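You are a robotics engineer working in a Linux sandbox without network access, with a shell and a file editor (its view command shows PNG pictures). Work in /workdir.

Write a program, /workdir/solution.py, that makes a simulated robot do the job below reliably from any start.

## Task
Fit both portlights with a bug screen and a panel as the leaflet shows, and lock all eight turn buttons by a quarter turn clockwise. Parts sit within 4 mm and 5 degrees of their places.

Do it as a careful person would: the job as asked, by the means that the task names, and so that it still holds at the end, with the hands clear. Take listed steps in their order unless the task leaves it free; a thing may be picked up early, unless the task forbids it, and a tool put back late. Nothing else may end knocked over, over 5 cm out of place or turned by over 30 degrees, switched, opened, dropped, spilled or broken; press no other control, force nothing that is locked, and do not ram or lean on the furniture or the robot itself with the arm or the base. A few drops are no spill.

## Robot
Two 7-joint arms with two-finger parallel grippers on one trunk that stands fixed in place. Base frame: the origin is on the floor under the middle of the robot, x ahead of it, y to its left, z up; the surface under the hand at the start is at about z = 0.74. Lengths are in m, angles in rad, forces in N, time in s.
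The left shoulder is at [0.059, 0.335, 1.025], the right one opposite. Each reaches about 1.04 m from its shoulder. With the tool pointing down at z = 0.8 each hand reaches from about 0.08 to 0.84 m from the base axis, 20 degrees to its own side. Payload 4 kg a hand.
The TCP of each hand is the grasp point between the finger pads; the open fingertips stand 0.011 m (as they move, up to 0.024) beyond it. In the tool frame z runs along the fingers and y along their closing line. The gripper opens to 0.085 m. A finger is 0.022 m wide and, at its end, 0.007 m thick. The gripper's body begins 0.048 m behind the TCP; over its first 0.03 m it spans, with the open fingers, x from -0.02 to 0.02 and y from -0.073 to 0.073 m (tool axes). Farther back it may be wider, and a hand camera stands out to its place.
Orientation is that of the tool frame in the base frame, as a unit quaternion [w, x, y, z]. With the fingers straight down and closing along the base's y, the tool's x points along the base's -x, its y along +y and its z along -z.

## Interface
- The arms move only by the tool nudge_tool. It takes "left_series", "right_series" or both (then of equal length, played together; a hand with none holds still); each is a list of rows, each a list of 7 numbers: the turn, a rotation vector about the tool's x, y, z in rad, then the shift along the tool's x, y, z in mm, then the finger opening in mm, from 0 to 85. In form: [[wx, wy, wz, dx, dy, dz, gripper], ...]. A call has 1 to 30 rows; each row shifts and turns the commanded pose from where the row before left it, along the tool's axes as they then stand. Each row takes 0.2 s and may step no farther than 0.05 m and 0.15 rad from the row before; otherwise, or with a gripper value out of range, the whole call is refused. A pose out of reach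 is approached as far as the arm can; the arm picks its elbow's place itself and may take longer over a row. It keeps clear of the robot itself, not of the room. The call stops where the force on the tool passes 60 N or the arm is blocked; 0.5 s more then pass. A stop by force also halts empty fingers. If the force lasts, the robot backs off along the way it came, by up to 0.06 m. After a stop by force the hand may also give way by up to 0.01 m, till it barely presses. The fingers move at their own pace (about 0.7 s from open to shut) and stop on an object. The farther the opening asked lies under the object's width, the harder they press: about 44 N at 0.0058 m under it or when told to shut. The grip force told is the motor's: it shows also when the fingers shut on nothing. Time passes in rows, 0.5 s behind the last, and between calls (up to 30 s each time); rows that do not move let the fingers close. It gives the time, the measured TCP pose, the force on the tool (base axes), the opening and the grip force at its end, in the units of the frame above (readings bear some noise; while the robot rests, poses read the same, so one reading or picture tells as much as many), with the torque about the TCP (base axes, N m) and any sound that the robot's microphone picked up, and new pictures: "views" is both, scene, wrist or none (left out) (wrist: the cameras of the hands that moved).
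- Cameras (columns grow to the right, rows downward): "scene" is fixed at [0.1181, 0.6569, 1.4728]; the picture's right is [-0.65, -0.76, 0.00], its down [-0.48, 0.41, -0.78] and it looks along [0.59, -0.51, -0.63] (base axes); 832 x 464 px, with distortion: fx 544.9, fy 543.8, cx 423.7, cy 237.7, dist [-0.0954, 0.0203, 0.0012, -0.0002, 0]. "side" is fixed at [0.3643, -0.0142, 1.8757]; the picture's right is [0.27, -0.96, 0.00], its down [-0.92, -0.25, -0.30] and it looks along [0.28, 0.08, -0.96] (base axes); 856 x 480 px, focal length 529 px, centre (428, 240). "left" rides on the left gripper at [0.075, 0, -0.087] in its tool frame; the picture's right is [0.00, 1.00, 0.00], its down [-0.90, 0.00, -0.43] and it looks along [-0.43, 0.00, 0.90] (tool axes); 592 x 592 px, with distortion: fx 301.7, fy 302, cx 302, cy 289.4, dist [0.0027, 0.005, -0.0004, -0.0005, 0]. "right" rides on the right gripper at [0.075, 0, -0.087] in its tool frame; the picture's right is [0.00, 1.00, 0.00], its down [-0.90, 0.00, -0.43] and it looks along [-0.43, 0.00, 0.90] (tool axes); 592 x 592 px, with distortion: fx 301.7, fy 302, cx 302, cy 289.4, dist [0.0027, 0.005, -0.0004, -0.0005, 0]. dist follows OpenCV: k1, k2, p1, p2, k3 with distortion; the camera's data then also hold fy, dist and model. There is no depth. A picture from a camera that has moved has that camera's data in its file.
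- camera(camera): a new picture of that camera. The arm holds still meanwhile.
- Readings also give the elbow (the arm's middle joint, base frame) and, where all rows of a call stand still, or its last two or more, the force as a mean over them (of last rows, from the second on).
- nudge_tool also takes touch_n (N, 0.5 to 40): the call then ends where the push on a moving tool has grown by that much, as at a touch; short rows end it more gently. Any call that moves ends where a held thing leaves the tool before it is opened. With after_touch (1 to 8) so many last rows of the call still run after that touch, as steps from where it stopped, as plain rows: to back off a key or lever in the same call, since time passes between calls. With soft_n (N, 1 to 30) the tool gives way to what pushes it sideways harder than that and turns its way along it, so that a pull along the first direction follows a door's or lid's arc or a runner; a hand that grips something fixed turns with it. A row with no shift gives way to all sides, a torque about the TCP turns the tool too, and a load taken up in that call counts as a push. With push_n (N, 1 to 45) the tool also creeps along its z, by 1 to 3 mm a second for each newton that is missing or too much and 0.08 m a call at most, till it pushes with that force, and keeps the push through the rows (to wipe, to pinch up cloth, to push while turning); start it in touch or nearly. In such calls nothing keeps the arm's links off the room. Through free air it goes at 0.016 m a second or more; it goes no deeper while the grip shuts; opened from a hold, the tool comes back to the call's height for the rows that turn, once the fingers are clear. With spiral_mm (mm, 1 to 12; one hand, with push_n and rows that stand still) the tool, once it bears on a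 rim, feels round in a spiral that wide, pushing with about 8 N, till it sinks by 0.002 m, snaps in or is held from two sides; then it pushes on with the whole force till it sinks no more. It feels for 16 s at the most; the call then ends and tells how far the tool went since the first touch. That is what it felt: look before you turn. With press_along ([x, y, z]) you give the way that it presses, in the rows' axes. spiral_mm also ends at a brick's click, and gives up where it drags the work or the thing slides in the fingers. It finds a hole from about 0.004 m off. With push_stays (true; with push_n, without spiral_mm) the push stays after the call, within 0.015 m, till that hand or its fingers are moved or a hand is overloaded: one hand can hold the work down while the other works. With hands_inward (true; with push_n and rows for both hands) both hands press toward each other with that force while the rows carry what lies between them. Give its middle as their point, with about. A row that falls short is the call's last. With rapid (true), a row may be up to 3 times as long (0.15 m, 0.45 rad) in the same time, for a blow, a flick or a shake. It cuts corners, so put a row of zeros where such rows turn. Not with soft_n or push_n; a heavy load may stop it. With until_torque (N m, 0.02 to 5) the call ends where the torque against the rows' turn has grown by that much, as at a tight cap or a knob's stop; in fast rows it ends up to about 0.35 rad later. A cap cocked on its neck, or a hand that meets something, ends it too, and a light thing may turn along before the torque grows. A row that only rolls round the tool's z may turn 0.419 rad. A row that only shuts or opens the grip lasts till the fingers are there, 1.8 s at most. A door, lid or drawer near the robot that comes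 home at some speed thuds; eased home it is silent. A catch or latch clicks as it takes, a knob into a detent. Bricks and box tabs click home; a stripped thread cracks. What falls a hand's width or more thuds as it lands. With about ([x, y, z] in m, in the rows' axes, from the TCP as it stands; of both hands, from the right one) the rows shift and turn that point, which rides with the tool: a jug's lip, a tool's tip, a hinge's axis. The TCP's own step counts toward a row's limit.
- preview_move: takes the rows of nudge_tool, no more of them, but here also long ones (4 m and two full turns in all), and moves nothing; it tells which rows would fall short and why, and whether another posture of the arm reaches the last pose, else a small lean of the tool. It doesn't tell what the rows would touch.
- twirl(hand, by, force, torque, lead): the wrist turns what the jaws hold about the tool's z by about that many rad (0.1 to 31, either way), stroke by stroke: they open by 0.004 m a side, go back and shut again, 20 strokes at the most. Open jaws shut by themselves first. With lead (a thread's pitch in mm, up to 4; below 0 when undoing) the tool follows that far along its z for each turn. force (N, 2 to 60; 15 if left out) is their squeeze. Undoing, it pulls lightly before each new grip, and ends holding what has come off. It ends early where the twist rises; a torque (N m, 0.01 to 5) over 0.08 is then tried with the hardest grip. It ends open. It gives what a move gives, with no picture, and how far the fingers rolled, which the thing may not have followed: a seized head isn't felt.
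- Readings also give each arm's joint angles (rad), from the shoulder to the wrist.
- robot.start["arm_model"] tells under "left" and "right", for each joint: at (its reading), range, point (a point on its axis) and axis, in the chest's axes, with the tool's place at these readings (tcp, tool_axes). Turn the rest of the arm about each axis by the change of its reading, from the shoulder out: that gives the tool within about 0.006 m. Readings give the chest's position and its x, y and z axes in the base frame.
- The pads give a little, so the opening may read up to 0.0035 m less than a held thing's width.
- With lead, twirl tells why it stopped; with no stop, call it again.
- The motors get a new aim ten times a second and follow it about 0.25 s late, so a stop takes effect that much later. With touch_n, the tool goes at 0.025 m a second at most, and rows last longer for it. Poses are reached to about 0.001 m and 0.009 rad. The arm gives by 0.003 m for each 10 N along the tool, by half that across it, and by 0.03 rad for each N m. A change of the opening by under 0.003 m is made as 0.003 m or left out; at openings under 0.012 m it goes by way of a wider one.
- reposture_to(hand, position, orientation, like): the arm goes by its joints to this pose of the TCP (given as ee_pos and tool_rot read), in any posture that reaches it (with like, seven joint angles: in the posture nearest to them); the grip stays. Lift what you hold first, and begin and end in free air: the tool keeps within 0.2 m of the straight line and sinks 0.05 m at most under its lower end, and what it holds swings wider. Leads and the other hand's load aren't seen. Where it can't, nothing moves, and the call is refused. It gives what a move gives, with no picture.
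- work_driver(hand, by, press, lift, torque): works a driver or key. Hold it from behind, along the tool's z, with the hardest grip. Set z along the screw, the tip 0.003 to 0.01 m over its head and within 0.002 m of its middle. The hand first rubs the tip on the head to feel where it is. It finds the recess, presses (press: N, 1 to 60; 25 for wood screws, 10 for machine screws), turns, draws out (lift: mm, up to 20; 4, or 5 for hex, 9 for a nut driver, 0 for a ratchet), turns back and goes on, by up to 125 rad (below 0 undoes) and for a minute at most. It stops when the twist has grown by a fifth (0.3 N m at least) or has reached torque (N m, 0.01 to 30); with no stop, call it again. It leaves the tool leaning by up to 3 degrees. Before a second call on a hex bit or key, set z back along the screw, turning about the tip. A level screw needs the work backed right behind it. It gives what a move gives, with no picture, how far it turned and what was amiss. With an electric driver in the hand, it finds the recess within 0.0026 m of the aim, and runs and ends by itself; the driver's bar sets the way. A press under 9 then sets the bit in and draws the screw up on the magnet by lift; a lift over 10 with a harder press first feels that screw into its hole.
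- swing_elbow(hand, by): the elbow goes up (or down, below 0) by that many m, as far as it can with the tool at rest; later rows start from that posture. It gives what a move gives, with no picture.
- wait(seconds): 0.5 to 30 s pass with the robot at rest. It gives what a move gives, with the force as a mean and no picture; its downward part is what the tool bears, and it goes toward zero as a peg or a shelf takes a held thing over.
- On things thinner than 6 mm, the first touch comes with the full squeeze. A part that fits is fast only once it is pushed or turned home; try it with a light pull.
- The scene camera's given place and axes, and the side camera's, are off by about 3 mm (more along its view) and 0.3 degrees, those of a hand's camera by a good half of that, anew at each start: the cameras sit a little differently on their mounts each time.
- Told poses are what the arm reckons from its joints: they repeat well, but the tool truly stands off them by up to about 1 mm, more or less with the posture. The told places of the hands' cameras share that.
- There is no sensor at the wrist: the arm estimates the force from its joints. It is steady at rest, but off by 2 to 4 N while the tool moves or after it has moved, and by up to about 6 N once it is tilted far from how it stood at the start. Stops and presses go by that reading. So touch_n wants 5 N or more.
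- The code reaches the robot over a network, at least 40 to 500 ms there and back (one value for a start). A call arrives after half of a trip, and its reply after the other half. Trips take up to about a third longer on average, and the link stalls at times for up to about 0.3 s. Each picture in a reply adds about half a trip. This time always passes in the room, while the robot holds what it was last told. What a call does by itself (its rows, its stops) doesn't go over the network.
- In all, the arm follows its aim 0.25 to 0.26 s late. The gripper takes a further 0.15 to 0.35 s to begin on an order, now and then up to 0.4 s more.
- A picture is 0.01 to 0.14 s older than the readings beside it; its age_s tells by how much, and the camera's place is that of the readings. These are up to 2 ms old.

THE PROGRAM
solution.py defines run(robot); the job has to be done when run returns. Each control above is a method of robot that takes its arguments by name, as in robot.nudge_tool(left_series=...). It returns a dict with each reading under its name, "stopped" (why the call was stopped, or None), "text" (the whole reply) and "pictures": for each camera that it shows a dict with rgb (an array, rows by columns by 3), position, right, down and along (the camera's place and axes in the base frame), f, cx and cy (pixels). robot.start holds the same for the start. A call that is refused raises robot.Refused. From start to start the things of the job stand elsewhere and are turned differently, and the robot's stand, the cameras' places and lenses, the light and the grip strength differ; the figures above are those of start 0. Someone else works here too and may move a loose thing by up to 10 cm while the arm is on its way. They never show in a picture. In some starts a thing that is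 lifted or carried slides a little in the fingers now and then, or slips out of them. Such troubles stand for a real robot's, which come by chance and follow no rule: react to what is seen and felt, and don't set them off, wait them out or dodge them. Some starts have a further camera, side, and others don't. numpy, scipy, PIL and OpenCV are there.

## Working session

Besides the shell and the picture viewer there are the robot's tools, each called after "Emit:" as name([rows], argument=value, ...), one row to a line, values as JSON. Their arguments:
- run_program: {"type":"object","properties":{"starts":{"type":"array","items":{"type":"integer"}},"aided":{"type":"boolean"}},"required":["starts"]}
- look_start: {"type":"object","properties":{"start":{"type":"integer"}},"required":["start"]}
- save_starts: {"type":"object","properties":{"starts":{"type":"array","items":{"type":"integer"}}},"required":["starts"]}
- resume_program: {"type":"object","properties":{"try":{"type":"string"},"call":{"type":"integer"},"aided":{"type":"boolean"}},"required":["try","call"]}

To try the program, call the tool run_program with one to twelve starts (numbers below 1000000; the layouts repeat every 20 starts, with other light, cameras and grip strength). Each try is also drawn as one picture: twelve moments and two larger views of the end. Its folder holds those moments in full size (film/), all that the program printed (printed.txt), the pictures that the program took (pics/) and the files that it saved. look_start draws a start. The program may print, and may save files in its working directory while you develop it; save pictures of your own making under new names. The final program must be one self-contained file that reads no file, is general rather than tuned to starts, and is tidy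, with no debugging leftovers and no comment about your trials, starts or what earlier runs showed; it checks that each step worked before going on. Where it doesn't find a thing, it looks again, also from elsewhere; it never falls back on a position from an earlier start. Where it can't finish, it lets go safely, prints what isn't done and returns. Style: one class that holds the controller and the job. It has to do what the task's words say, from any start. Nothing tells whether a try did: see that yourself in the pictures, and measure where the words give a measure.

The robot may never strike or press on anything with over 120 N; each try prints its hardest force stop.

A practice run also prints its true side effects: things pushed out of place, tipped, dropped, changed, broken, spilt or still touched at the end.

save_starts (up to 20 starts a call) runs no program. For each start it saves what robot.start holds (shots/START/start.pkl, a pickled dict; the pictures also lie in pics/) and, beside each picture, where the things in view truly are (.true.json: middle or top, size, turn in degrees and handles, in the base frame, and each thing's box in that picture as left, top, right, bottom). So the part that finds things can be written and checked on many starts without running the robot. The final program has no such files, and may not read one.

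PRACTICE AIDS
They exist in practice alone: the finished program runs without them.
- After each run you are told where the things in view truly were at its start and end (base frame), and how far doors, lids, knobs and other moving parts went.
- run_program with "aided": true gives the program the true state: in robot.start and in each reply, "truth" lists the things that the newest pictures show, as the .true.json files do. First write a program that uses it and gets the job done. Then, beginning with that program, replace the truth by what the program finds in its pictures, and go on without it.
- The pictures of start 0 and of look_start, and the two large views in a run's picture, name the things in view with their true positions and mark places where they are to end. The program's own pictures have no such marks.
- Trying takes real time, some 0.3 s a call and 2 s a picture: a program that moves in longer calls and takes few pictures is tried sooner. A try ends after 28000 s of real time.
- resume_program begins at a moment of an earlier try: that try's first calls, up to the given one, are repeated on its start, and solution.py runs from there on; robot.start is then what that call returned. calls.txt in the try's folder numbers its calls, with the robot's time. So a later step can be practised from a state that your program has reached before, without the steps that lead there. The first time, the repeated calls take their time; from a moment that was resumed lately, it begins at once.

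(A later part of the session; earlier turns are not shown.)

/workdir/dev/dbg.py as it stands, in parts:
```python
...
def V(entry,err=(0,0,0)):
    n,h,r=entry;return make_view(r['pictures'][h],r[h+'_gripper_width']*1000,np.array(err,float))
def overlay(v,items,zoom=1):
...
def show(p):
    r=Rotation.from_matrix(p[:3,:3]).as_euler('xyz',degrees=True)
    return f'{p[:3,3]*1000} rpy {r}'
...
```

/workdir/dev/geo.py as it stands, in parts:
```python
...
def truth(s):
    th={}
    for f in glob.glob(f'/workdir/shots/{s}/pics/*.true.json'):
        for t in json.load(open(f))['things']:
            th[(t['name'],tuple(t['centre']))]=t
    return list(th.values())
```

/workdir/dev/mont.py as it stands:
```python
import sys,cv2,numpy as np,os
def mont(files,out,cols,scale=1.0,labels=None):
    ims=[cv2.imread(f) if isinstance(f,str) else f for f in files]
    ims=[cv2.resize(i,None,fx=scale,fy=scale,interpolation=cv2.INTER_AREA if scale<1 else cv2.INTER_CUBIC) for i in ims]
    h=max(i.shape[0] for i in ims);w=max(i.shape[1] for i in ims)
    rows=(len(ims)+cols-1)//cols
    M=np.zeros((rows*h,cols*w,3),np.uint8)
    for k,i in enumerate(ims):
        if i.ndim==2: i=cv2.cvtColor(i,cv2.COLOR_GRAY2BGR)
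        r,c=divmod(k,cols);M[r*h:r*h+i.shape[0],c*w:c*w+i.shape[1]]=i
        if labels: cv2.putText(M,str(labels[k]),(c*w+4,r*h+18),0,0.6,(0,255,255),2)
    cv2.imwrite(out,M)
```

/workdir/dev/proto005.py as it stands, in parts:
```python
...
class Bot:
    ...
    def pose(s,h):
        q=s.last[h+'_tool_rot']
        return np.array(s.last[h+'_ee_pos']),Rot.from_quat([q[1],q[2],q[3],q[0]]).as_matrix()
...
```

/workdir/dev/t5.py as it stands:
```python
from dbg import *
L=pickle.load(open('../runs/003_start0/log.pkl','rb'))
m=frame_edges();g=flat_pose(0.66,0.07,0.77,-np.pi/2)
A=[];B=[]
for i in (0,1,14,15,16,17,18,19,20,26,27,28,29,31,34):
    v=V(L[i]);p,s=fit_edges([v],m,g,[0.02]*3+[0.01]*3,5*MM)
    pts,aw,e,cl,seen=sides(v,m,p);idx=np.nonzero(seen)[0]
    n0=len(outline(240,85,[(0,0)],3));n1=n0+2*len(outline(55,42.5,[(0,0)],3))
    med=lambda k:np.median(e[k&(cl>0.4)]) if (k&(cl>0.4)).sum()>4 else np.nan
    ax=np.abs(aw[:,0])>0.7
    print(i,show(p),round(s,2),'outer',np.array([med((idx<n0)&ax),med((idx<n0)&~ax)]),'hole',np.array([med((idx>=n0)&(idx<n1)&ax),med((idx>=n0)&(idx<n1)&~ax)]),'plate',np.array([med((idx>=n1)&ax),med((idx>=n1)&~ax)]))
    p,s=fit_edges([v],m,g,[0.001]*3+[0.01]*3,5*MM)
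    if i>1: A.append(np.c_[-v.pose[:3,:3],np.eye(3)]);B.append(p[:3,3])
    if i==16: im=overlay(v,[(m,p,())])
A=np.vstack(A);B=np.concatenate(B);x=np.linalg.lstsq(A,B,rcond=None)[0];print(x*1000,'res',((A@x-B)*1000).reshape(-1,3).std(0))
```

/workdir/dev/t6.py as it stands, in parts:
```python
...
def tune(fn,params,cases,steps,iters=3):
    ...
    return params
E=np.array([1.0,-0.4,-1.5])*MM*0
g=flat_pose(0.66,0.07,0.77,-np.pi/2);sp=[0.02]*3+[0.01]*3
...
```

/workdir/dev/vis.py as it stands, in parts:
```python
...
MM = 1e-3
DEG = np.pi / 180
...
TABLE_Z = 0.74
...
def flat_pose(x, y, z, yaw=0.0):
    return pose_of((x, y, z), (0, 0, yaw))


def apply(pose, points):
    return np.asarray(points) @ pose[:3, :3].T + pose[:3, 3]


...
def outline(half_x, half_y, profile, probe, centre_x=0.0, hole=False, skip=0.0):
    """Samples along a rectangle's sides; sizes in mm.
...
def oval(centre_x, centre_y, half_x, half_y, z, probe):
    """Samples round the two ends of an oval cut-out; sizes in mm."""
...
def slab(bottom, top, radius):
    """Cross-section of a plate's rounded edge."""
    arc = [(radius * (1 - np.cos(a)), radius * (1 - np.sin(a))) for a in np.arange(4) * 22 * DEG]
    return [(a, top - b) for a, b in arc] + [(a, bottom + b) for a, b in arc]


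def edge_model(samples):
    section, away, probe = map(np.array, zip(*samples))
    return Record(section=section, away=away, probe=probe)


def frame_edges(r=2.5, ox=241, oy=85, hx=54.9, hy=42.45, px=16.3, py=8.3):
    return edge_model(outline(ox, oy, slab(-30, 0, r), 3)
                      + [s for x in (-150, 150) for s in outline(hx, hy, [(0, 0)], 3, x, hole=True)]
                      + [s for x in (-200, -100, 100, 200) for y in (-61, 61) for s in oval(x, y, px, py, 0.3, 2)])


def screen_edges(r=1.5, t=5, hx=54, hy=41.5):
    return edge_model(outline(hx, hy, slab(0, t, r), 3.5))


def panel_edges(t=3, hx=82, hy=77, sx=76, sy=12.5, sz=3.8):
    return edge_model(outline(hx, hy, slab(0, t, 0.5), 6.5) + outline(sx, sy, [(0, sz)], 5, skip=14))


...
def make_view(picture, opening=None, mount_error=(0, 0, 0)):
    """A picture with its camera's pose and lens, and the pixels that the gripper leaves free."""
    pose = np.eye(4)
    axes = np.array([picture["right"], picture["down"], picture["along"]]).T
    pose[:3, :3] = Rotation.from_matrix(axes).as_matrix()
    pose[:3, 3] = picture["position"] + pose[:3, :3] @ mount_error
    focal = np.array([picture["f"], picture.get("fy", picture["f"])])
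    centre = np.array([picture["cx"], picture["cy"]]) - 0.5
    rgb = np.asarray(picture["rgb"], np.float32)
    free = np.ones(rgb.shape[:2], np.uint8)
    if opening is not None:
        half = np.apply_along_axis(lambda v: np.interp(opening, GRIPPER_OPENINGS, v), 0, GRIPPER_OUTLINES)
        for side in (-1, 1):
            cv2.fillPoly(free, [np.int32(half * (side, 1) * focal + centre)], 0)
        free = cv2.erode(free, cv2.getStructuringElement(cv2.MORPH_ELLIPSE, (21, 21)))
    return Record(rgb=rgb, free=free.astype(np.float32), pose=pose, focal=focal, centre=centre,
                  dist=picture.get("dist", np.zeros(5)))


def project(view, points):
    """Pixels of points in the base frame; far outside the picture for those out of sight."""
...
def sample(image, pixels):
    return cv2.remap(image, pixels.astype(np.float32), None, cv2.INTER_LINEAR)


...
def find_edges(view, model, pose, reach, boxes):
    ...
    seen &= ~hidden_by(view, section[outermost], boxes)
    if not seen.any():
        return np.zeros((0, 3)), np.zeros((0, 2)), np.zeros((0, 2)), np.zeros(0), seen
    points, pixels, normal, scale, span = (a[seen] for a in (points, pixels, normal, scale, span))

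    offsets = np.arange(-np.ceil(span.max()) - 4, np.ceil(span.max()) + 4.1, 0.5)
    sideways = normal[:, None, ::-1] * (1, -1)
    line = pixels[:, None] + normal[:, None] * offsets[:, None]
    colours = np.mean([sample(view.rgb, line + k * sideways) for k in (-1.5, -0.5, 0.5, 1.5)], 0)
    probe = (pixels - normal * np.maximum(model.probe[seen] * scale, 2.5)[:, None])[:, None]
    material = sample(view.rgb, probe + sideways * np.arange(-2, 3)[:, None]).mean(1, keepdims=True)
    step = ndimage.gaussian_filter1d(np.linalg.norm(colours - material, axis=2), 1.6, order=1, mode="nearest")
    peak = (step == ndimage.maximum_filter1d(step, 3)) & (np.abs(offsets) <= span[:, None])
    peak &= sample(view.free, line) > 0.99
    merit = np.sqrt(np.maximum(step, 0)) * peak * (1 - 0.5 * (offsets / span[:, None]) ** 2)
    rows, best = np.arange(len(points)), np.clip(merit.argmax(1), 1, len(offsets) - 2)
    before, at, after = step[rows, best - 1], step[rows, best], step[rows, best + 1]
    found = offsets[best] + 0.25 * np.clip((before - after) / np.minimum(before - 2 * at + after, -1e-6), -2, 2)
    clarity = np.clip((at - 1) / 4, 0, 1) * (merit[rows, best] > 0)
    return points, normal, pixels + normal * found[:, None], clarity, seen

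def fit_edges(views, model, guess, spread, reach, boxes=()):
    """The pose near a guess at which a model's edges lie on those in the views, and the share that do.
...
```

View /workdir/dev/m1.png

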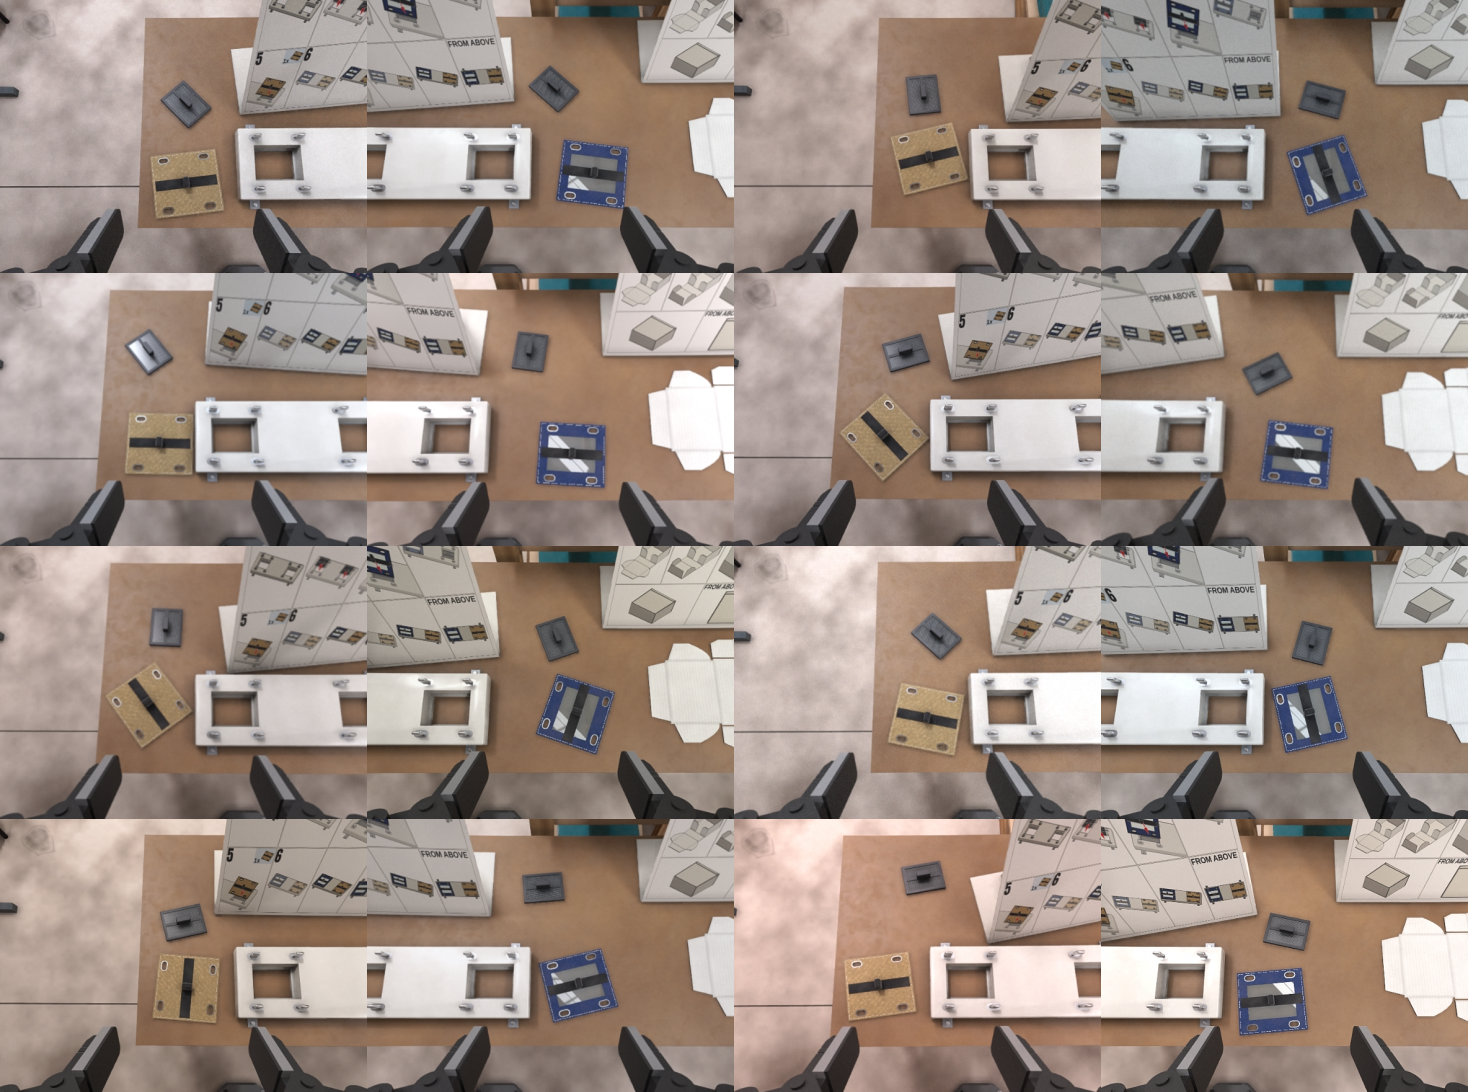

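```bash
cd /workdir/dev; python t5.py | tail -1; python - <<'E'
from dbg import *
L=pickle.load(open('../runs/003_start0/log.pkl','rb'));M=pickle.load(open('../runs/005_start0/log.pkl','rb'))
def orth(v,pose,hx,hy,z,res):
    X,Y=np.meshgrid(np.arange(-hx,hx,res)+res/2,-(np.arange(-hy,hy,res)+res/2))
    P=apply(pose,np.stack([X,Y,0*X+z],-1)*MM)
    return cv2.remap(v.rgb,project(v,P).astype(np.float32),None,cv2.INTER_CUBIC).clip(0,255).astype(np.uint8)[...,::-1]
a=orth(V(L[12]),flat_pose(0.636,0.433,0.74,-90.5*DEG),95,90,3,0.3)
b=orth(V(M[3]),flat_pose(0.872,0.474,0.74,102*DEG),63.3,60,5,0.2)
mont([a,b],'m1.png',2,1)
for i in (9,10,11,12,13): print(V(L[i]).pose[:3,3])
E
```

```text
[ -1.14   0.49   2.45 659.68  70.71 769.15] res [0.13 0.22 0.28]
[0.63 0.43 0.93]
[0.54 0.43 0.87]
[0.62 0.41 0.91]
[0.64 0.43 0.92]
[0.64 0.34 0.89]
```

View /workdir/dev/m1.png

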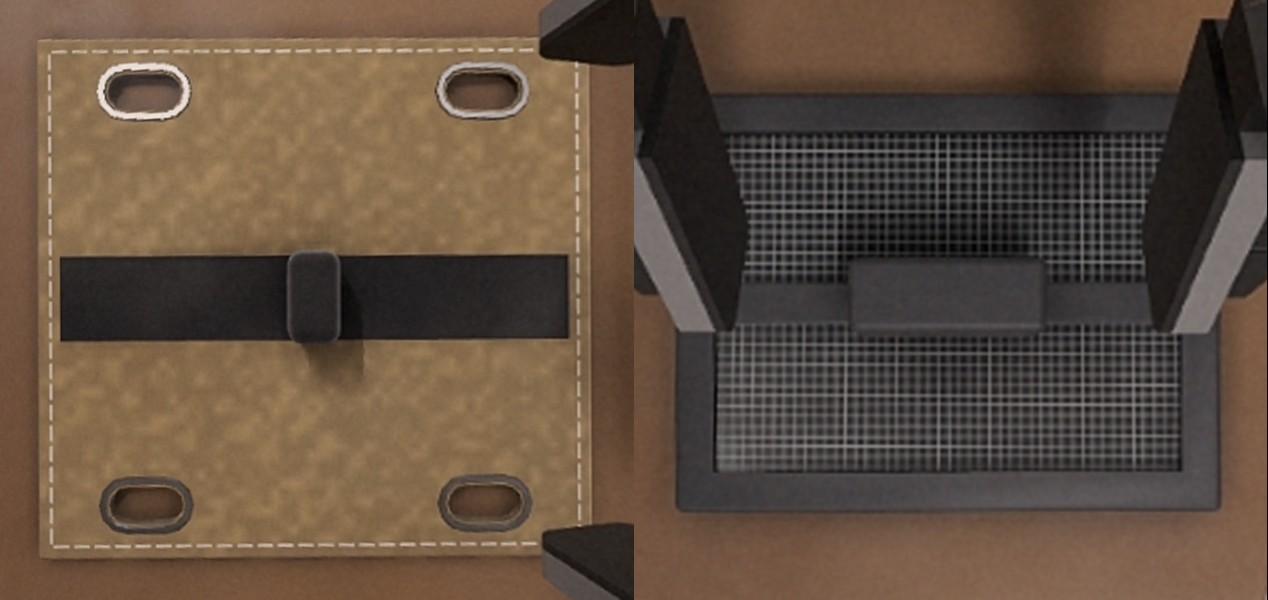

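```bash
cd /workdir/dev; python - <<'E'
import re
s=open('vis.py').read()
s=s.replace('''def edge_model(samples):
    section, away, probe = map(np.array, zip(*samples))
    return Record(section=section, away=away, probe=probe)''','''def edge_model(samples):
    section, away, probe = map(np.array, zip(*samples))
    return Record(section=section, away=away, probe=probe)''')
s=s.replace('''def panel_edges(t=3, hx=82, hy=77, sx=76, sy=12.5, sz=3.8):
    return edge_model(outline(hx, hy, slab(0, t, 0.5), 6.5) + outline(sx, sy, [(0, sz)], 5, skip=14))''','''def panel_edges(t=3, hx=78.2, hy=73.2, sx=75, sy=12.5, sz=3.8, gx=13.6, gy=8.5, gz=3.6):
    return edge_model(outline(hx, hy, [(0, t)], 0) + outline(sx, sy, [(0, sz)], 5, skip=14)
                      + [s for x in (-50, 50) for y in (-61, 61) for s in oval(x, y, gx, gy, gz, 2)])''')
s=s.replace('''    peak = (step ==''','''    ridge = -4 * ndimage.gaussian_filter1d(colours.mean(2), 2.0, order=2, mode="nearest")
    step = np.where(model.probe[seen, None] == 0, 3 * ridge, step)
    peak = (step ==''')
s=s.replace('''for k in (-1.5, -0.5, 0.5, 1.5)], 0)''','''for k in np.arange(-2.5, 3)], 0)''')
open('vis.py','w').write(s)
t=open('t6.py').read()
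t=t[:t.index('E=np.array')]
open('tune.py','w').write(t)
E
cat > t7.py <<'E'
from tune import *
E=np.array([-1.14,0.49,2.45])*MM
z=0.7392
a=flat_pose(0.872,0.474,z,102*DEG);sp=[0.003,0.003,0.05]+[0.005]*2+[0.0003]
tune(screen_edges,dict(r=1,t=5,hx=54,hy=41.5),[(V(L[i],E),a,sp) for i in(4,5)]+[(V(M[i],E),a,sp) for i in(2,3,4)]+[(V(L[i],E),flat_pose(0.891,0.487,z,114*DEG),sp) for i in(8,)],['t','hx','hy'])
a=flat_pose(0.636,0.433,z,-90.5*DEG)
P=tune(panel_edges,dict(t=3,hx=78.2,hy=73.2,sx=75,sy=12.5,sz=3.8,gx=13.6,gy=8.5,gz=3.6),[(V(L[i],E),a,sp) for i in(9,10,11,12,13)],['t','hx','hy','sx','sy','sz','gx','gy','gz'])
E
python t7.py
```

```text
{'r': 1.0, 't': 4.13, 'hx': 54.24, 'hy': 41.65}
{'r': 1.0, 't': 4.03, 'hx': 54.29, 'hy': 41.66}
{'r': 1.0, 't': 4.0, 'hx': 54.32, 'hy': 41.67}
   [874.47 474.39 738.85] rpy [  0.04  -0.06 102.02] 1.0
   [873.52 474.69 739.69] rpy [ -0.07  -0.09 102.04] 0.98
   [870.12 473.99 739.22] rpy [  0.    -0.01 102.18] 0.63
   [872.01 473.66 739.12] rpy [  0.01   0.   102.89] 0.74
   [871.84 473.5  739.16] rpy [  0.     0.01 102.78] 0.76
   [893.39 488.37 739.4 ] rpy [  0.07  -0.07 114.28] 0.9
{'t': 4.13, 'hx': 78.13, 'hy': 73.15, 'sx': 75.12, 'sy': 12.51, 'sz': 4.8, 'gx': 13.63, 'gy': 8.34, 'gz': 4.56}
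{'t': 4.22, 'hx': 78.09, 'hy': 73.11, 'sx': 75.12, 'sy': 12.52, 'sz': 4.82, 'gx': 13.65, 'gy': 8.28, 'gz': 4.56}
{'t': 4.26, 'hx': 78.07, 'hy': 73.09, 'sx': 75.11, 'sy': 12.52, 'sz': 4.84, 'gx': 13.66, 'gy': 8.26, 'gz': 4.55}
   [636.25 433.63 739.21] rpy [  0.23   0.07 -90.49] 0.98
   [636.04 433.52 739.25] rpy [  0.25   0.1  -90.43] 0.89
   [635.66 433.06 739.2 ] rpy [  0.12   0.24 -90.14] 0.98
   [635.49 432.6  738.98] rpy [ -0.06   0.15 -90.19] 0.97
   [635.2  432.63 739.36] rpy [ -0.05   0.21 -90.12] 0.97
```

```bash
cd /workdir/dev; sed -i 's/def panel_edges(.*/def panel_edges(t=4.1, hx=78, hy=73, sx=75, sy=12.5, sz=4.7, gx=13.6, gy=8.3, gz=4.4):/; s/def screen_edges(.*/def screen_edges(r=1, t=4, hx=54.2, hy=41.65):/' vis.py; python - <<'E'
from tune import *
E=np.array([-1.14,0.49,2.45])*MM
a=flat_pose(0.872,0.474,0.7392,102*DEG);sp=[0.003,0.003,0.05]+[0.005]*2+[0.0003]
ims=[];m=screen_edges()
for i in (2,3):
    v=V(M[i],E);p,s=fit_edges([v],m,a,sp,4*MM);print(show(p),s)
    im=overlay(v,[(m,p,())],3);c=np.int32(project(v,p[:3,3])*3);ims.append(im[c[1]-260:c[1]+260,c[0]-340:c[0]+340])
mont(ims,'m1.png',2,1)
E
```

```text
[870.14 473.78 739.18] rpy [  0.    -0.   102.17] 0.6103227734565735
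[872.01 473.69 739.21] rpy [ -0.     0.   102.86] 0.755002498626709
```

View /workdir/dev/m1.png

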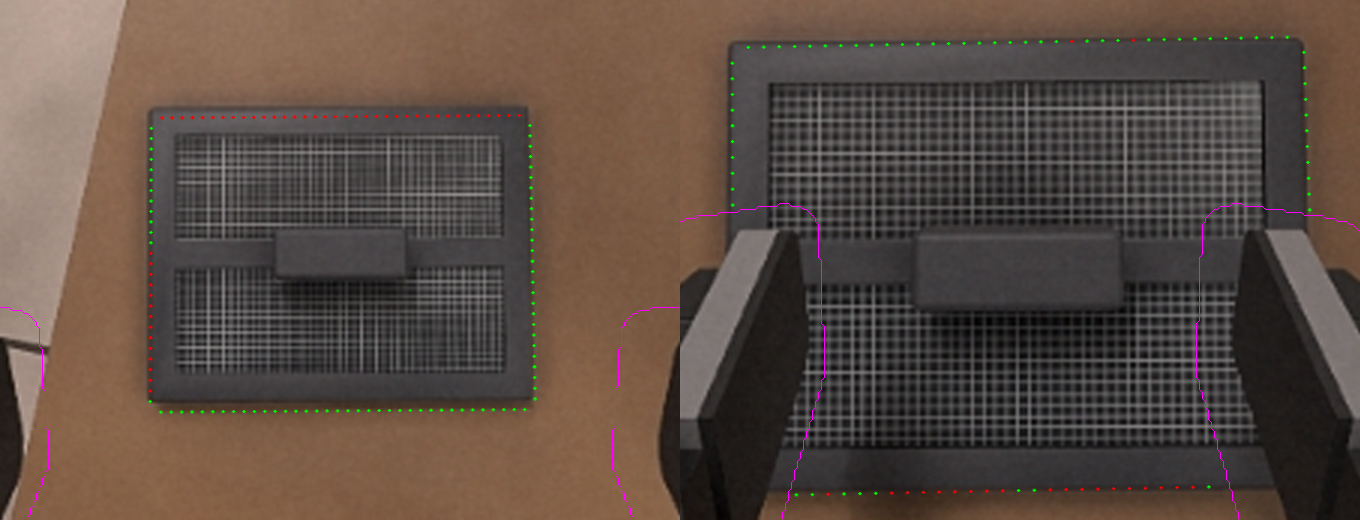

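```bash
cd /workdir/dev; python - <<'E'
s=open('vis.py').read()
s=s.replace('''    free = np.ones(rgb.shape[:2], np.uint8)''','''    red, green, blue = np.log(rgb + 8).transpose(2, 0, 1)
    colour = np.dstack([rgb.mean(2), 140 * (blue - red), 140 * (green - (red + blue) / 2)])
    free = np.ones(rgb.shape[:2], np.uint8)''')
s=s.replace("Record(rgb=rgb, free","Record(rgb=rgb, colour=colour, free")
s=s.replace("sample(view.rgb,","sample(view.colour,")
s=s.replace("colours.mean(2), 2.0","colours[..., 0], 2.0")
open('vis.py','w').write(s)
E
sed -i "s/P=tune(panel_edges,dict([^)]*)/P=tune(panel_edges,dict(t=4.1,hx=78,hy=73,sx=75,sy=12.5,sz=4.7,gx=13.6,gy=8.3,gz=4.4)/" t7.py
cat >> t7.py <<'E'
g=flat_pose(0.66,0.07,0.77,-np.pi/2);sp=[0.003]*3+[0.003]*3
tune(frame_edges,dict(r=2.5,ox=241,oy=85,hx=55,hy=42.5,px=16.3,py=8.3),[(V(L[i],E),g,sp) for i in(14,15,16,17,18,19,26,27,28,29)],['r','ox','oy','hx','hy','px','py'])
E
python t7.py
```

```text
{'r': 1.0, 't': 4.68, 'hx': 53.98, 'hy': 41.48}
{'r': 1.0, 't': 4.68, 'hx': 53.96, 'hy': 41.46}
{'r': 1.0, 't': 4.69, 'hx': 53.96, 'hy': 41.46}
   [873.87 474.68 738.97] rpy [  0.09  -0.03 102.03] 0.98
   [872.99 474.89 739.75] rpy [ -0.06  -0.04 102.01] 0.82
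   [872.65 474.81 739.08] rpy [  0.01   0.03 102.01] 1.0
   [872.13 474.33 739.26] rpy [  0.03   0.04 102.47] 1.0
   [871.92 474.04 739.35] rpy [  0.01   0.02 102.4 ] 0.95
   [893.13 488.18 739.04] rpy [  0.11  -0.02 114.18] 0.77
{'t': 4.4, 'hx': 78.0, 'hy': 73.02, 'sx': 74.82, 'sy': 12.26, 'sz': 5.23, 'gx': 13.58, 'gy': 8.17, 'gz': 4.74}
{'t': 4.41, 'hx': 78.0, 'hy': 73.02, 'sx': 74.77, 'sy': 12.2, 'sz': 5.27, 'gx': 13.57, 'gy': 8.11, 'gz': 4.8}
{'t': 4.4, 'hx': 78.01, 'hy': 73.02, 'sx': 74.76, 'sy': 12.19, 'sz': 5.27, 'gx': 13.55, 'gy': 8.07, 'gz': 4.86}
   [636.35 433.64 739.23] rpy [  0.11   0.05 -90.51] 1.0
   [635.93 433.49 739.22] rpy [  0.26   0.14 -90.44] 0.98
   [635.69 433.06 739.2 ] rpy [  0.09   0.22 -90.15] 1.0
   [635.57 432.6  739.01] rpy [ -0.13   0.14 -90.18] 0.99
   [635.25 432.56 739.36] rpy [ -0.12   0.21 -90.11] 0.97
{'r': 2.55, 'ox': 240.97, 'oy': 84.95, 'hx': 54.88, 'hy': 42.42, 'px': 16.26, 'py': 8.27}
{'r': 2.53, 'ox': 240.98, 'oy': 84.94, 'hx': 54.85, 'hy': 42.42, 'px': 16.26, 'py': 8.26}
{'r': 2.52, 'ox': 240.98, 'oy': 84.93, 'hx': 54.84, 'hy': 42.41, 'px': 16.26, 'py': 8.25}
   [659.89  70.64 768.8 ] rpy [  0.14   0.11 -89.91] 0.98
   [659.75  70.52 768.85] rpy [ -0.06   0.21 -89.94] 0.97
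   [659.75  71.11 768.69] rpy [  0.09   0.21 -89.92] 0.96
   [659.68  70.46 769.26] rpy [  0.17   0.12 -89.94] 0.96
   [659.89  70.69 769.2 ] rpy [  0.11   0.17 -89.91] 0.9
   [659.93  70.64 769.54] rpy [  0.12  -0.05 -89.93] 0.96
   [659.53  71.15 769.97] rpy [  0.04  -0.12 -89.92] 0.92
   [659.87  70.41 768.44] rpy [  0.07   0.14 -89.95] 0.9
   [659.29  70.68 769.69] rpy [  0.15  -0.01 -90.04] 0.98
   [659.7   70.59 769.42] rpy [  0.21   0.14 -90.03] 0.98
```

```bash
cd /workdir/dev; sed -i 's/def panel_edges(.*/def panel_edges(t=4.3, hx=78, hy=73, sx=74.8, sy=12.25, sz=5.2, gx=13.6, gy=8.1, gz=4.8):/; s/def screen_edges(.*/def screen_edges(r=1, t=4.8, hx=54, hy=41.5):/' vis.py; cat > det.py <<'E'
from vis import *
from scipy.special import expit
CELL=4*MM
GRID=np.stack(np.meshgrid(np.arange(0.42,1.14,CELL),np.arange(-0.84,0.84,CELL),indexing='ij'),-1)
def from_above(view,z):
    pixels=project(view,np.dstack([GRID,np.full(GRID.shape[:2],z)]))
    return sample(cv2.blur(view.colour,(3,3)),pixels),sample(view.free,pixels)>0.99
def table_colour(view):
    colours,seen=from_above(view,TABLE_Z)
    colours=colours[seen&(np.abs(GRID-(0.75,view.pose[1,3]))<0.22).all(2)]
    return np.median(colours[colours[:,1]<np.percentile(colours[:,1],40)],0)
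def colour_maps(views,z):
    total,weight=0,1e-3
    for view in views:
        colours,seen=from_above(view,z)
        bright,cool=colours[...,0]/view.table[0],colours[...,1]-view.table[1]
        warm,blue=expit((28-cool)/5),expit((cool-100)/8)
        dark=(1-warm-blue)*expit((0.9-bright)/0.05)
        total=total+seen*(np.array([warm,blue,dark,1-warm-blue-dark])-0.5);weight=weight+seen
    return dict(zip(('warm','blue','dark','pale'),np.float32(total/weight+0.5)))
def pattern(kind,x,y):
    def box(hx,hy,cx=0): return (np.abs(np.abs(x)-cx)<hx)&(np.abs(y)<hy)
    return {'screen':[('dark',1,box(54,41.5)&~box(46,33.5)),('dark',1,box(46,4)),('dark',0,box(66,53)&~box(57,44))],
     'blue':[('blue',1,box(82,77)&~box(58,44)&~box(82,14)),('dark',1,box(75,11)),('blue',0,box(96,91)&~box(85,80))],
     'beige':[('warm',1,box(82,77)&~box(82,28)),('warm',1,box(82,28)&~box(77,14)),('dark',1,box(75,11))],
     'frame':[('pale',1,box(240,85)&~box(57,44,150)),('pale',0,box(50,38,150)),('pale',0,box(255,100)&~box(243,87))]}[kind]
def search(views,kind,z,count=3):
    maps=colour_maps(views,z)
    size=int((280 if kind=='frame' else 130)*MM/CELL)
    u,v=np.mgrid[-size:size+1,-size:size+1]*CELL/MM
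    yaws=np.arange(60,121,2)*DEG if kind=='frame' else np.arange(0,180,5)*DEG
    scores=[]
    for yaw in yaws:
        terms=[(cv2.filter2D(maps[name],-1,np.float32(area/area.sum()),borderType=cv2.BORDER_REPLICATE),wanted) for name,wanted,area in pattern(kind,u*np.cos(yaw)+v*np.sin(yaw),v*np.cos(yaw)-u*np.sin(yaw))]
        scores.append(np.prod([share if wanted else 1-share for share,wanted in terms],0))
    best,turn=np.max(scores,0),np.argmax(scores,0)
    out=[]
    for _ in range(count):
        cell=np.unravel_index(best.argmax(),best.shape)
        out.append((best[cell],flat_pose(*GRID[cell],z,yaws[turn[cell]])))
        best[np.linalg.norm(GRID-GRID[cell],axis=2)<0.06]=0
    return out
E
cat > t8.py <<'E'
from dbg import *
from det import *
from geo import truth
import time
models={'screen':screen_edges(),'blue':panel_edges(),'beige':panel_edges(),'frame':frame_edges()}
ims=[]
for s in range(1,11):
    r=pickle.load(open(f'../runs/006_start{s}/survey.pkl','rb'))
    views=[V(('',h,r)) for h in('left','right')]
    for v in views: v.table=table_colour(v)
    T=truth(s);line=f'{s} {views[0].table.round()} {views[1].table.round()}';t0=time.time()
    for kind in models:
        z={'frame':0.77}.get(kind,0.74)
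        line+=f' |{kind[:3]}'
        for sc,p in search(views,kind,z+0.004*(kind!='frame'),3 if kind=='screen' else 2):
            p[2,3]=z
            q,e=fit_edges(views,models[kind],p,[0.003,0.003,0.1,0.01,0.01,0.002],7*MM)
            d=min(np.linalg.norm(q[:2,3]-t['centre'][:2]) for t in T) if kind!='frame' else q[0,3]-0.66
            line+=f' {sc:.2f}/{e:.2f}/{d*1000:.0f}'
    print(line,round(time.time()-t0,1))
    if s in(5,8):
        m=colour_maps(views,0.744);ims.append(np.uint8(np.clip(m['warm'][...,None]*(60,110,160)+m['blue'][...,None]*(255,0,0)+m['pale'][...,None]*255,0,255))[::-1,::-1])
mont(ims,'m1.png',2,1.5)
E
python t8.py
```

```text
1 [121. -55.  -2.] [120. -61.  -0.] |scr 0.87/0.79/6 0.77/0.71/3 0.28/0.00/181 |blu 0.64/0.98/3 0.23/0.33/60 |bei 0.89/0.99/3 0.44/0.41/58 |fra 0.66/0.64/-1 0.30/0.12/287 2.1
2 [113. -64.  -2.] [108. -56.   1.] |scr 0.84/0.71/3 0.70/0.79/1 0.27/0.00/181 |blu 0.63/0.98/3 0.23/0.44/72 |bei 0.84/0.97/2 0.50/0.38/57 |fra 0.65/0.95/-2 0.31/0.12/286 2.3
3 [122. -52.  -2.] [129. -62.  -2.] |scr 0.89/0.79/5 0.36/0.53/2 0.26/0.00/197 |blu 0.67/0.91/1 0.22/0.33/54 |bei 0.88/0.94/1 0.55/0.31/61 |fra 0.73/0.86/-0 0.31/0.47/1 2.4
4 [113. -57.  -2.] [123. -60.   1.] |scr 0.85/0.72/3 0.65/0.79/7 0.27/0.46/27 |blu 0.63/0.94/1 0.20/0.36/58 |bei 0.88/0.99/2 0.49/0.42/66 |fra 0.70/0.66/0 0.30/0.07/67 2.3
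5 [112. -62.  -2.] [113. -68.   1.] |scr 0.88/1.00/5 0.57/0.79/2 0.27/0.00/195 |blu 0.71/0.99/2 0.21/0.37/66 |bei 0.82/0.99/1 0.48/0.37/59 |fra 0.67/0.75/-1 0.30/0.12/13 2.4
6 [134. -58.  -1.] [120. -56.   1.] |scr 0.87/1.00/6 0.83/0.71/7 0.27/0.00/181 |blu 0.70/0.99/1 0.22/0.38/66 |bei 0.85/0.99/1 0.49/0.42/57 |fra 0.73/0.88/1 0.32/0.33/2 2.4
7 [113. -69.  -1.] [118. -65.   0.] |scr 0.85/0.71/5 0.66/0.65/4 0.27/0.11/181 |blu 0.68/0.98/2 0.21/0.32/63 |bei 0.88/0.98/2 0.50/0.41/66 |fra 0.67/0.86/1 0.31/0.35/0 2.1
8 [129. -71.  -5.] [133. -68.  -0.] |scr 0.82/0.71/3 0.74/0.71/4 0.31/0.49/5 |blu 0.73/0.98/1 0.24/0.44/55 |bei 0.84/0.95/5 0.40/0.37/62 |fra 0.77/0.66/-0 0.30/0.36/-3 2.2
9 [124. -55.   0.] [112. -65.  -2.] |scr 0.84/1.00/1 0.63/0.64/2 0.30/0.00/211 |blu 0.60/0.95/2 0.19/0.37/64 |bei 0.82/0.97/1 0.49/0.38/64 |fra 0.67/0.82/-1 0.31/0.16/-62 2.2
10 [112. -52.  -0.] [128. -61.   1.] |scr 0.90/0.99/7 0.75/0.71/4 0.28/0.49/2 |blu 0.69/0.95/3 0.21/0.33/64 |bei 0.87/0.94/2 0.54/0.39/56 |fra 0.60/0.74/2 0.30/0.35/6 2.5
```

View /workdir/dev/m1.png

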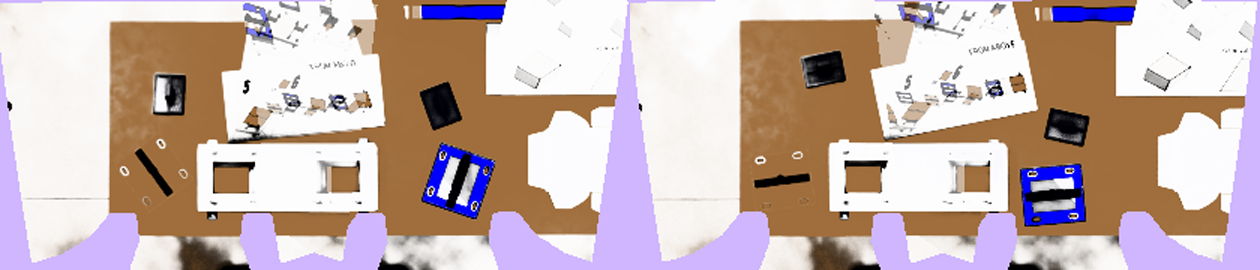

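```bash
cd /workdir/dev; cat > t9.py <<'E'
from dbg import *
from det import *
m=screen_edges();ims=[]
for s in (1,3,7,9):
    r=pickle.load(open(f'../runs/006_start{s}/survey.pkl','rb'))
    views=[V(('',h,r)) for h in('left','right')]
    for v in views: v.table=table_colour(v)
    for sc,p in search(views,'screen',0.744,2):
        p[2,3]=0.74
        q,e=fit_edges(views,m,p,[0.003,0.003,0.1,0.01,0.01,0.002],7*MM)
        v=views[int(q[1,3]<0)];print(s,round(float(sc),2),e,show(p),show(q))
        im=overlay(v,[(m,q,())],4);c=np.int32(project(v,q[:3,3])*4);ims.append(im[c[1]-170:c[1]+170,c[0]-170:c[0]+170])
mont(ims,'m1.png',4,1)
E
python t9.py
```

```text
1 0.87 0.7936507936507936 [ 868. -332.  740.] rpy [ 0.  0. 45.] [ 870.67 -331.43  737.88] rpy [ 0.02  0.04 45.62]
1 0.77 0.7142857142857143 [820. 332. 740.] rpy [ 0.  0. 45.] [825.18 331.99 738.08] rpy [ 0.01  0.03 41.94]
3 0.89 0.7857142857142857 [ 896. -268.  740.] rpy [  0.   0. 170.] [ 900.41 -267.02  738.77] rpy [  0.01  -0.01 171.84]
3 0.36 0.5317460317460317 [892. 432. 740.] rpy [ 0.  0. 35.] [897.8  433.52 739.26] rpy [ 0.01  0.02 34.69]
7 0.85 0.7142857142857143 [ 924. -304.  740.] rpy [ 0.  0. 95.] [ 929.46 -301.79  738.84] rpy [ 0.01 -0.01 94.89]
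7 0.66 0.6507936507936508 [824. 340. 740.] rpy [  0.   0. 105.] [826.93 340.61 738.33] rpy [  0.02  -0.   103.61]
9 0.84 1.0 [ 800. -508.  740.] rpy [0. 0. 0.] [ 804.76 -509.34  737.64] rpy [ 0.03  0.03 -1.5 ]
9 0.63 0.6373379826545715 [912. 124. 740.] rpy [ 0.  0. 45.] [914.19 124.25 740.84] rpy [-0.    0.03 45.93]
```

View /workdir/dev/m1.png

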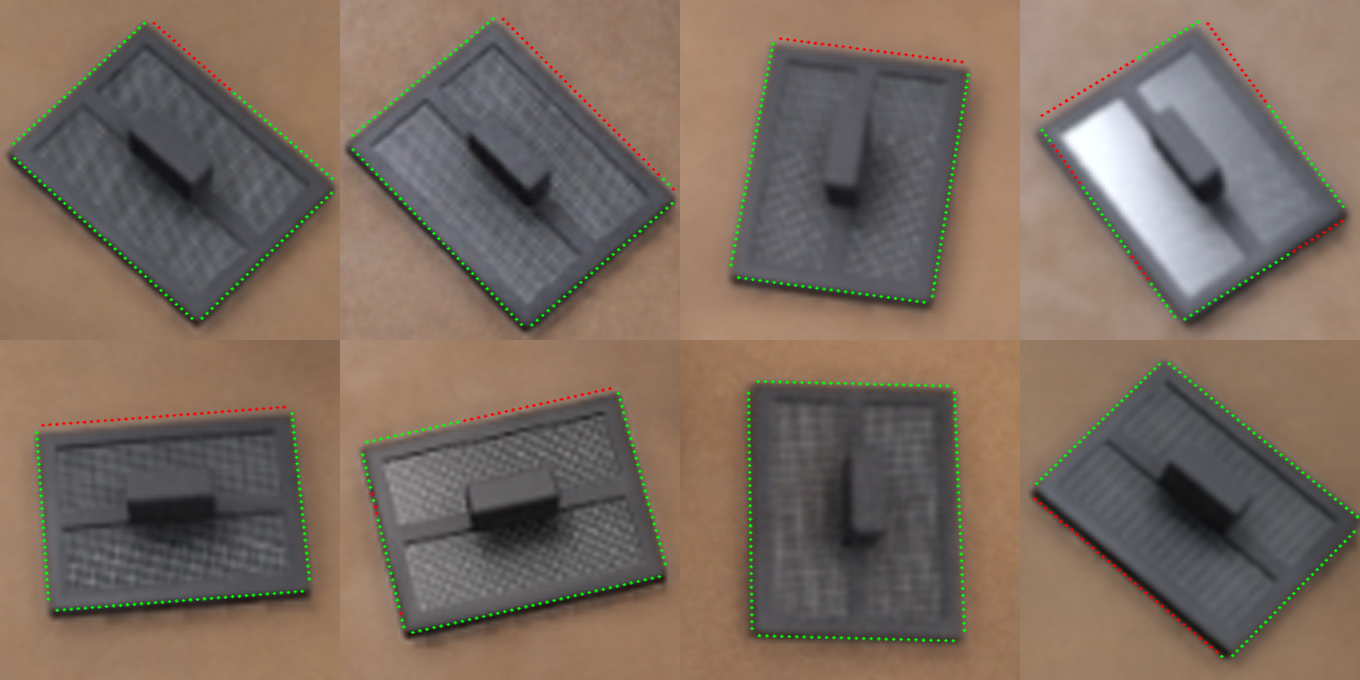

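```bash
cd /workdir/dev; python - <<'E'
s=open('vis.py').read()
s=s.replace("def edge_model(samples):","def edge_model(samples, dark=False):").replace("away=away, probe=probe)","away=away, probe=probe, dark=dark)")
s=s.replace("slab(0, t, r), 3.5))","slab(0, t, r), 4), dark=True)")
s=s.replace('''    step = ndimage.gaussian_filter1d(np.linalg.norm(colours - material, axis=2), 1.6''','''    contrast = colours - material
    if model.dark:
        contrast[..., 0] = np.maximum(contrast[..., 0], 0)
    step = ndimage.gaussian_filter1d(np.linalg.norm(contrast, axis=2), 1.6''')
open('vis.py','w').write(s)
s=open('det.py').read()
s=s.replace("(0.9-bright)/0.05","(1.0-bright)/0.06")
open('det.py','w').write(s)
E
python t8.py | cut -c38-; python t7.py | head -9
```

```text
scr 0.89/1.00/5 0.85/1.00/2 0.43/0.49/6 |blu 0.65/0.98/3 0.23/0.33/60 |bei 0.89/0.99/3 0.44/0.41/58 |fra 0.71/0.64/-1 0.30/0.12/287 2.0
scr 0.84/0.90/3 0.84/1.00/0 0.38/0.46/8 |blu 0.63/0.98/3 0.24/0.44/72 |bei 0.84/0.97/2 0.50/0.38/57 |fra 0.71/0.95/-2 0.30/0.12/286 2.1
scr 0.90/1.00/3 0.58/1.00/1 0.41/0.46/5 |blu 0.68/0.91/1 0.23/0.33/54 |bei 0.88/0.94/1 0.55/0.31/61 |fra 0.77/0.86/-0 0.33/0.47/1 2.2
scr 0.85/0.95/2 0.80/1.00/5 0.38/0.46/6 |blu 0.63/0.94/1 0.20/0.36/58 |bei 0.88/0.99/2 0.49/0.42/66 |fra 0.77/0.66/0 0.32/0.31/1 2.4
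scr 0.89/1.00/5 0.72/1.00/0 0.41/0.50/5 |blu 0.71/0.99/2 0.21/0.37/66 |bei 0.82/0.99/1 0.48/0.37/59 |fra 0.73/0.75/-1 0.31/0.33/-1 2.3
scr 0.88/1.00/5 0.88/1.00/5 0.31/0.50/6 |blu 0.70/0.99/1 0.22/0.38/66 |bei 0.85/0.99/1 0.49/0.42/57 |fra 0.78/0.88/1 0.32/0.33/2 2.4
scr 0.87/0.99/3 0.82/1.00/3 0.36/0.48/5 |blu 0.68/0.98/2 0.21/0.32/63 |bei 0.88/0.98/2 0.50/0.41/66 |fra 0.72/0.86/1 0.31/0.34/1 2.4
scr 0.85/0.95/5 0.84/0.77/2 0.52/0.48/5 |blu 0.73/0.98/1 0.24/0.44/55 |bei 0.84/0.95/5 0.40/0.37/62 |fra 0.81/0.66/-0 0.32/0.51/0 2.4
scr 0.85/1.00/2 0.76/0.65/2 0.44/0.45/5 |blu 0.60/0.95/2 0.19/0.37/64 |bei 0.83/0.97/1 0.49/0.38/64 |fra 0.72/0.82/-1 0.32/0.16/-62 2.3
|scr 0.90/1.00/6 0.87/1.00/3 0.41/0.45/3 |blu 0.69/0.95/3 0.22/0.34/65 |bei 0.87/0.94/2 0.54/0.39/56 |fra 0.64/0.74/2 0.31/0.13/55 2.3
{'r': 1.0, 't': 5.23, 'hx': 53.98, 'hy': 41.49}
{'r': 1.0, 't': 5.56, 'hx': 53.9, 'hy': 41.42}
{'r': 1.0, 't': 5.88, 'hx': 53.8, 'hy': 41.34}
   [872.88 475.   739.15] rpy [  0.11   0.02 102.08] 1.0
   [872.07 475.01 739.59] rpy [ -0.15  -0.01 102.09] 0.99
   [872.63 474.84 739.  ] rpy [  0.     0.03 102.01] 1.0
   [872.25 474.67 739.09] rpy [  0.02   0.01 102.2 ] 1.0
   [872.09 474.34 739.09] rpy [  0.01   0.   102.07] 1.0
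   [890.92 487.82 739.74] rpy [ -0.07  -0.01 114.32] 0.87
```

```bash
cd /workdir/dev; python - <<'E'
from tune import *
E=np.array([-1.14,0.49,2.45])*MM;z=0.7392
a=flat_pose(0.872,0.474,z,102*DEG);sp=[0.003,0.003,0.05]+[0.005]*2+[0.0003]
tune(screen_edges,dict(r=1.2,t=5.8,hx=54,hy=41.5),[(V(L[i],E),a,sp) for i in(4,5)]+[(V(M[i],E),a,sp) for i in(2,3,4)]+[(V(L[i],E),flat_pose(0.891,0.487,z,114*DEG),sp) for i in(8,)],['t','r'],4)
print({k:v for k,v in M[8][2].items() if k not in('pictures','text') and 'right' not in k})
import glob
print({tuple(pickle.load(open(f,'rb'))['chest position']) for f in glob.glob('../shots/*/start.pkl')})
E
grep -h -i -m3 "preview\|in reach\|fall short" ../runs/00[2-5]_start0/printed.txt | cut -c1-400 | head; grep -h -i "stopped\|changed\|left the" ../runs/005_start0/printed.txt | cut -c1-420 | head -6
```

```text
{'r': 3.3, 't': 7.45, 'hx': 54.0, 'hy': 41.5}
{'r': 3.96, 't': 7.96, 'hx': 54.0, 'hy': 41.5}
{'r': 4.27, 't': 8.18, 'hx': 54.0, 'hy': 41.5}
{'r': 4.03, 't': 7.95, 'hx': 54.0, 'hy': 41.5}
   [872.45 474.93 739.27] rpy [ -0.06  -0.   102.1 ] 1.0
   [871.92 474.98 739.45] rpy [ -0.18  -0.01 102.11] 0.99
   [872.63 474.84 738.93] rpy [  0.     0.03 102.01] 1.0
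   [872.23 474.67 739.01] rpy [  0.02   0.01 102.19] 1.0
   [872.09 474.34 738.97] rpy [  0.02   0.   102.07] 1.0
   [890.81 487.74 739.49] rpy [  0.05  -0.01 114.28] 0.82
{'stopped': None, 'time_s': 48.9, 'left_ee_pos': [0.66, 0.2276, 0.8039], 'left_tool_rot': [0.174, 0.686, -0.684, 0.177], 'left_force': [-2.4, 0.7, 2.4], 'left_mean force': [-2.37, 0.63, 2.47], 'left_torque': [-0.11, -0.32, 0.36], 'left_gripper_width': 0.036, 'left_grasp_force': 44.1, 'left_joint angles': [-0.412, 1.108, -0.745, 1.215, 0.183, 0.967, 1.484], 'left_elbow': [0.4001, 0.4871, 1.2159], "left joints allow a turn about the tool's z of": [2.094, -5.236], 'chest position': [-0.0001, 0.0, 1.0248], 'chest axes': [[1.0, 0.0, 0.0], [0.0, 1.0, 0.0], [0.0, 0.0, 1.0]]}
{(0.0001, -0.0001, 1.0248), (0.0001, -0.0, 1.025), (-0.0002, 0.0001, 1.0248), (-0.0002, -0.0, 1.0247), (-0.0001, 0.0002, 1.0248), (0.0001, 0.0002, 1.0247), (0.0, 0.0001, 1.0248), (0.0, -0.0002, 1.0247), (0.0001, 0.0001, 1.0247), (0.0, -0.0002, 1.0248), (-0.0001, 0.0, 1.0247), (0.0001, 0.0001, 1.025), (-0.0, -0.0001, 1.0247), (-0.0001, 0.0, 1.0248), (0.0, -0.0001, 1.0248), (-0.0001, -0.0, 1.0249), (0.0, -0.0003, 1.0248)}
dict_keys(['stopped', 'text', 'every row is in reach', 'pictures']) every row is in reach
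dict_keys(['stopped', 'text', 'every row is in reach', 'pictures']) every row is in reach
{'stopped': None, 'text': 'left hand would fall short: row 1 (row 1: joint 7 at its end (1 is at the shoulder); short by 0.001 m and 0.559 rad; another posture of the arm reaches the last pose)', 'left hand would fall short': 'row 1 (row 1: joint 7 at its end (1 is at the shoulder); short by 0.001 m and 0.559 rad; another posture of the arm reaches the last pose)', 'pictures': {}}
left t 47.9 to [0.66   0.2282 0.7768] err mm [-0.2 -0.7 27.1] rot [-0.0016 -0.0034  0.0038] F [-2.4, 0.5, 2.6] w 0.036 43.2 q [-0.412, 1.108, -0.745, 1.215, 0.183, 0.967, 1.484] stopped in row 4 (left hand): the force on the tool changed by as much as was asked; the commanded pose now lies on the row's line, as far along as the tool got
right t 83.5 to [ 0.66   -0.0912  0.7758] err mm [ 0.4  0.6 26.8] rot [ 0.004  -0.0008 -0.0018] F [-0.6, 0.9, 5.1] w 0.014 43.8 q [-0.344, 1.253, -0.941, 1.22, 0.208, 0.827, 1.388] stopped in row 5 (right hand): the force on the tool changed by as much as was asked; the commanded pose now lies on the row's line, as far along as the tool got
right t 108.7 to [ 0.6576 -0.3246  0.8327] err mm [-0.1 -0.2  0.1] rot [-0.0054  0.0009  0.0022] F [2.2, -1.4, 0.7] w 0.0 31.8 q [0.45, 0.77, 0.325, 1.672, 0.562, 0.492, -1.496] stopped in row 2 (right hand): the held thing left the tool; the commanded pose is now the measured one
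right t 120.9 to [0.651  0.22   0.7977] err mm [-0.2  0.1 18.9] rot [0.0038 0.0007 0.0011] F [1.8, -1.2, 1.0] w 0.0 32.6 q [0.894, 1.222, -0.051, 0.641, 0.579, 0.99, -1.159] stopped in row 8 (right hand): the force on the tool changed by as much as was asked; the commanded pose now lies on the row's line, as far along as the tool got
```

```bash
cd /workdir/dev; sed -i 's/def screen_edges(.*/def screen_edges(r=2.5, t=6.4, hx=54, hy=41.5):/' vis.py; ls ../runs/005_start0 ../runs/006_start1 ../runs/006_start1/pics; python - <<'E'
from tune import *
ims=[V(M[i]).rgb[20:400,100:500,::-1].astype(np.uint8) for i in (7,8,9,17)]
mont(ims,'m1.png',4,0.95)
E
```

```text
../runs/005_start0:
calls.txt
film
film.png
log.pkl
pics
printed.txt
solution.py

../runs/006_start1:
calls.txt
film
film.png
pics
printed.txt
solution.py
survey.pkl

../runs/006_start1/pics:
000_left.json
000_left.png
000_right.json
000_right.png
000_scene.json
000_scene.png
000_side.json
000_side.png
005_left.json
005_left.png
005_right.json
005_right.png
```

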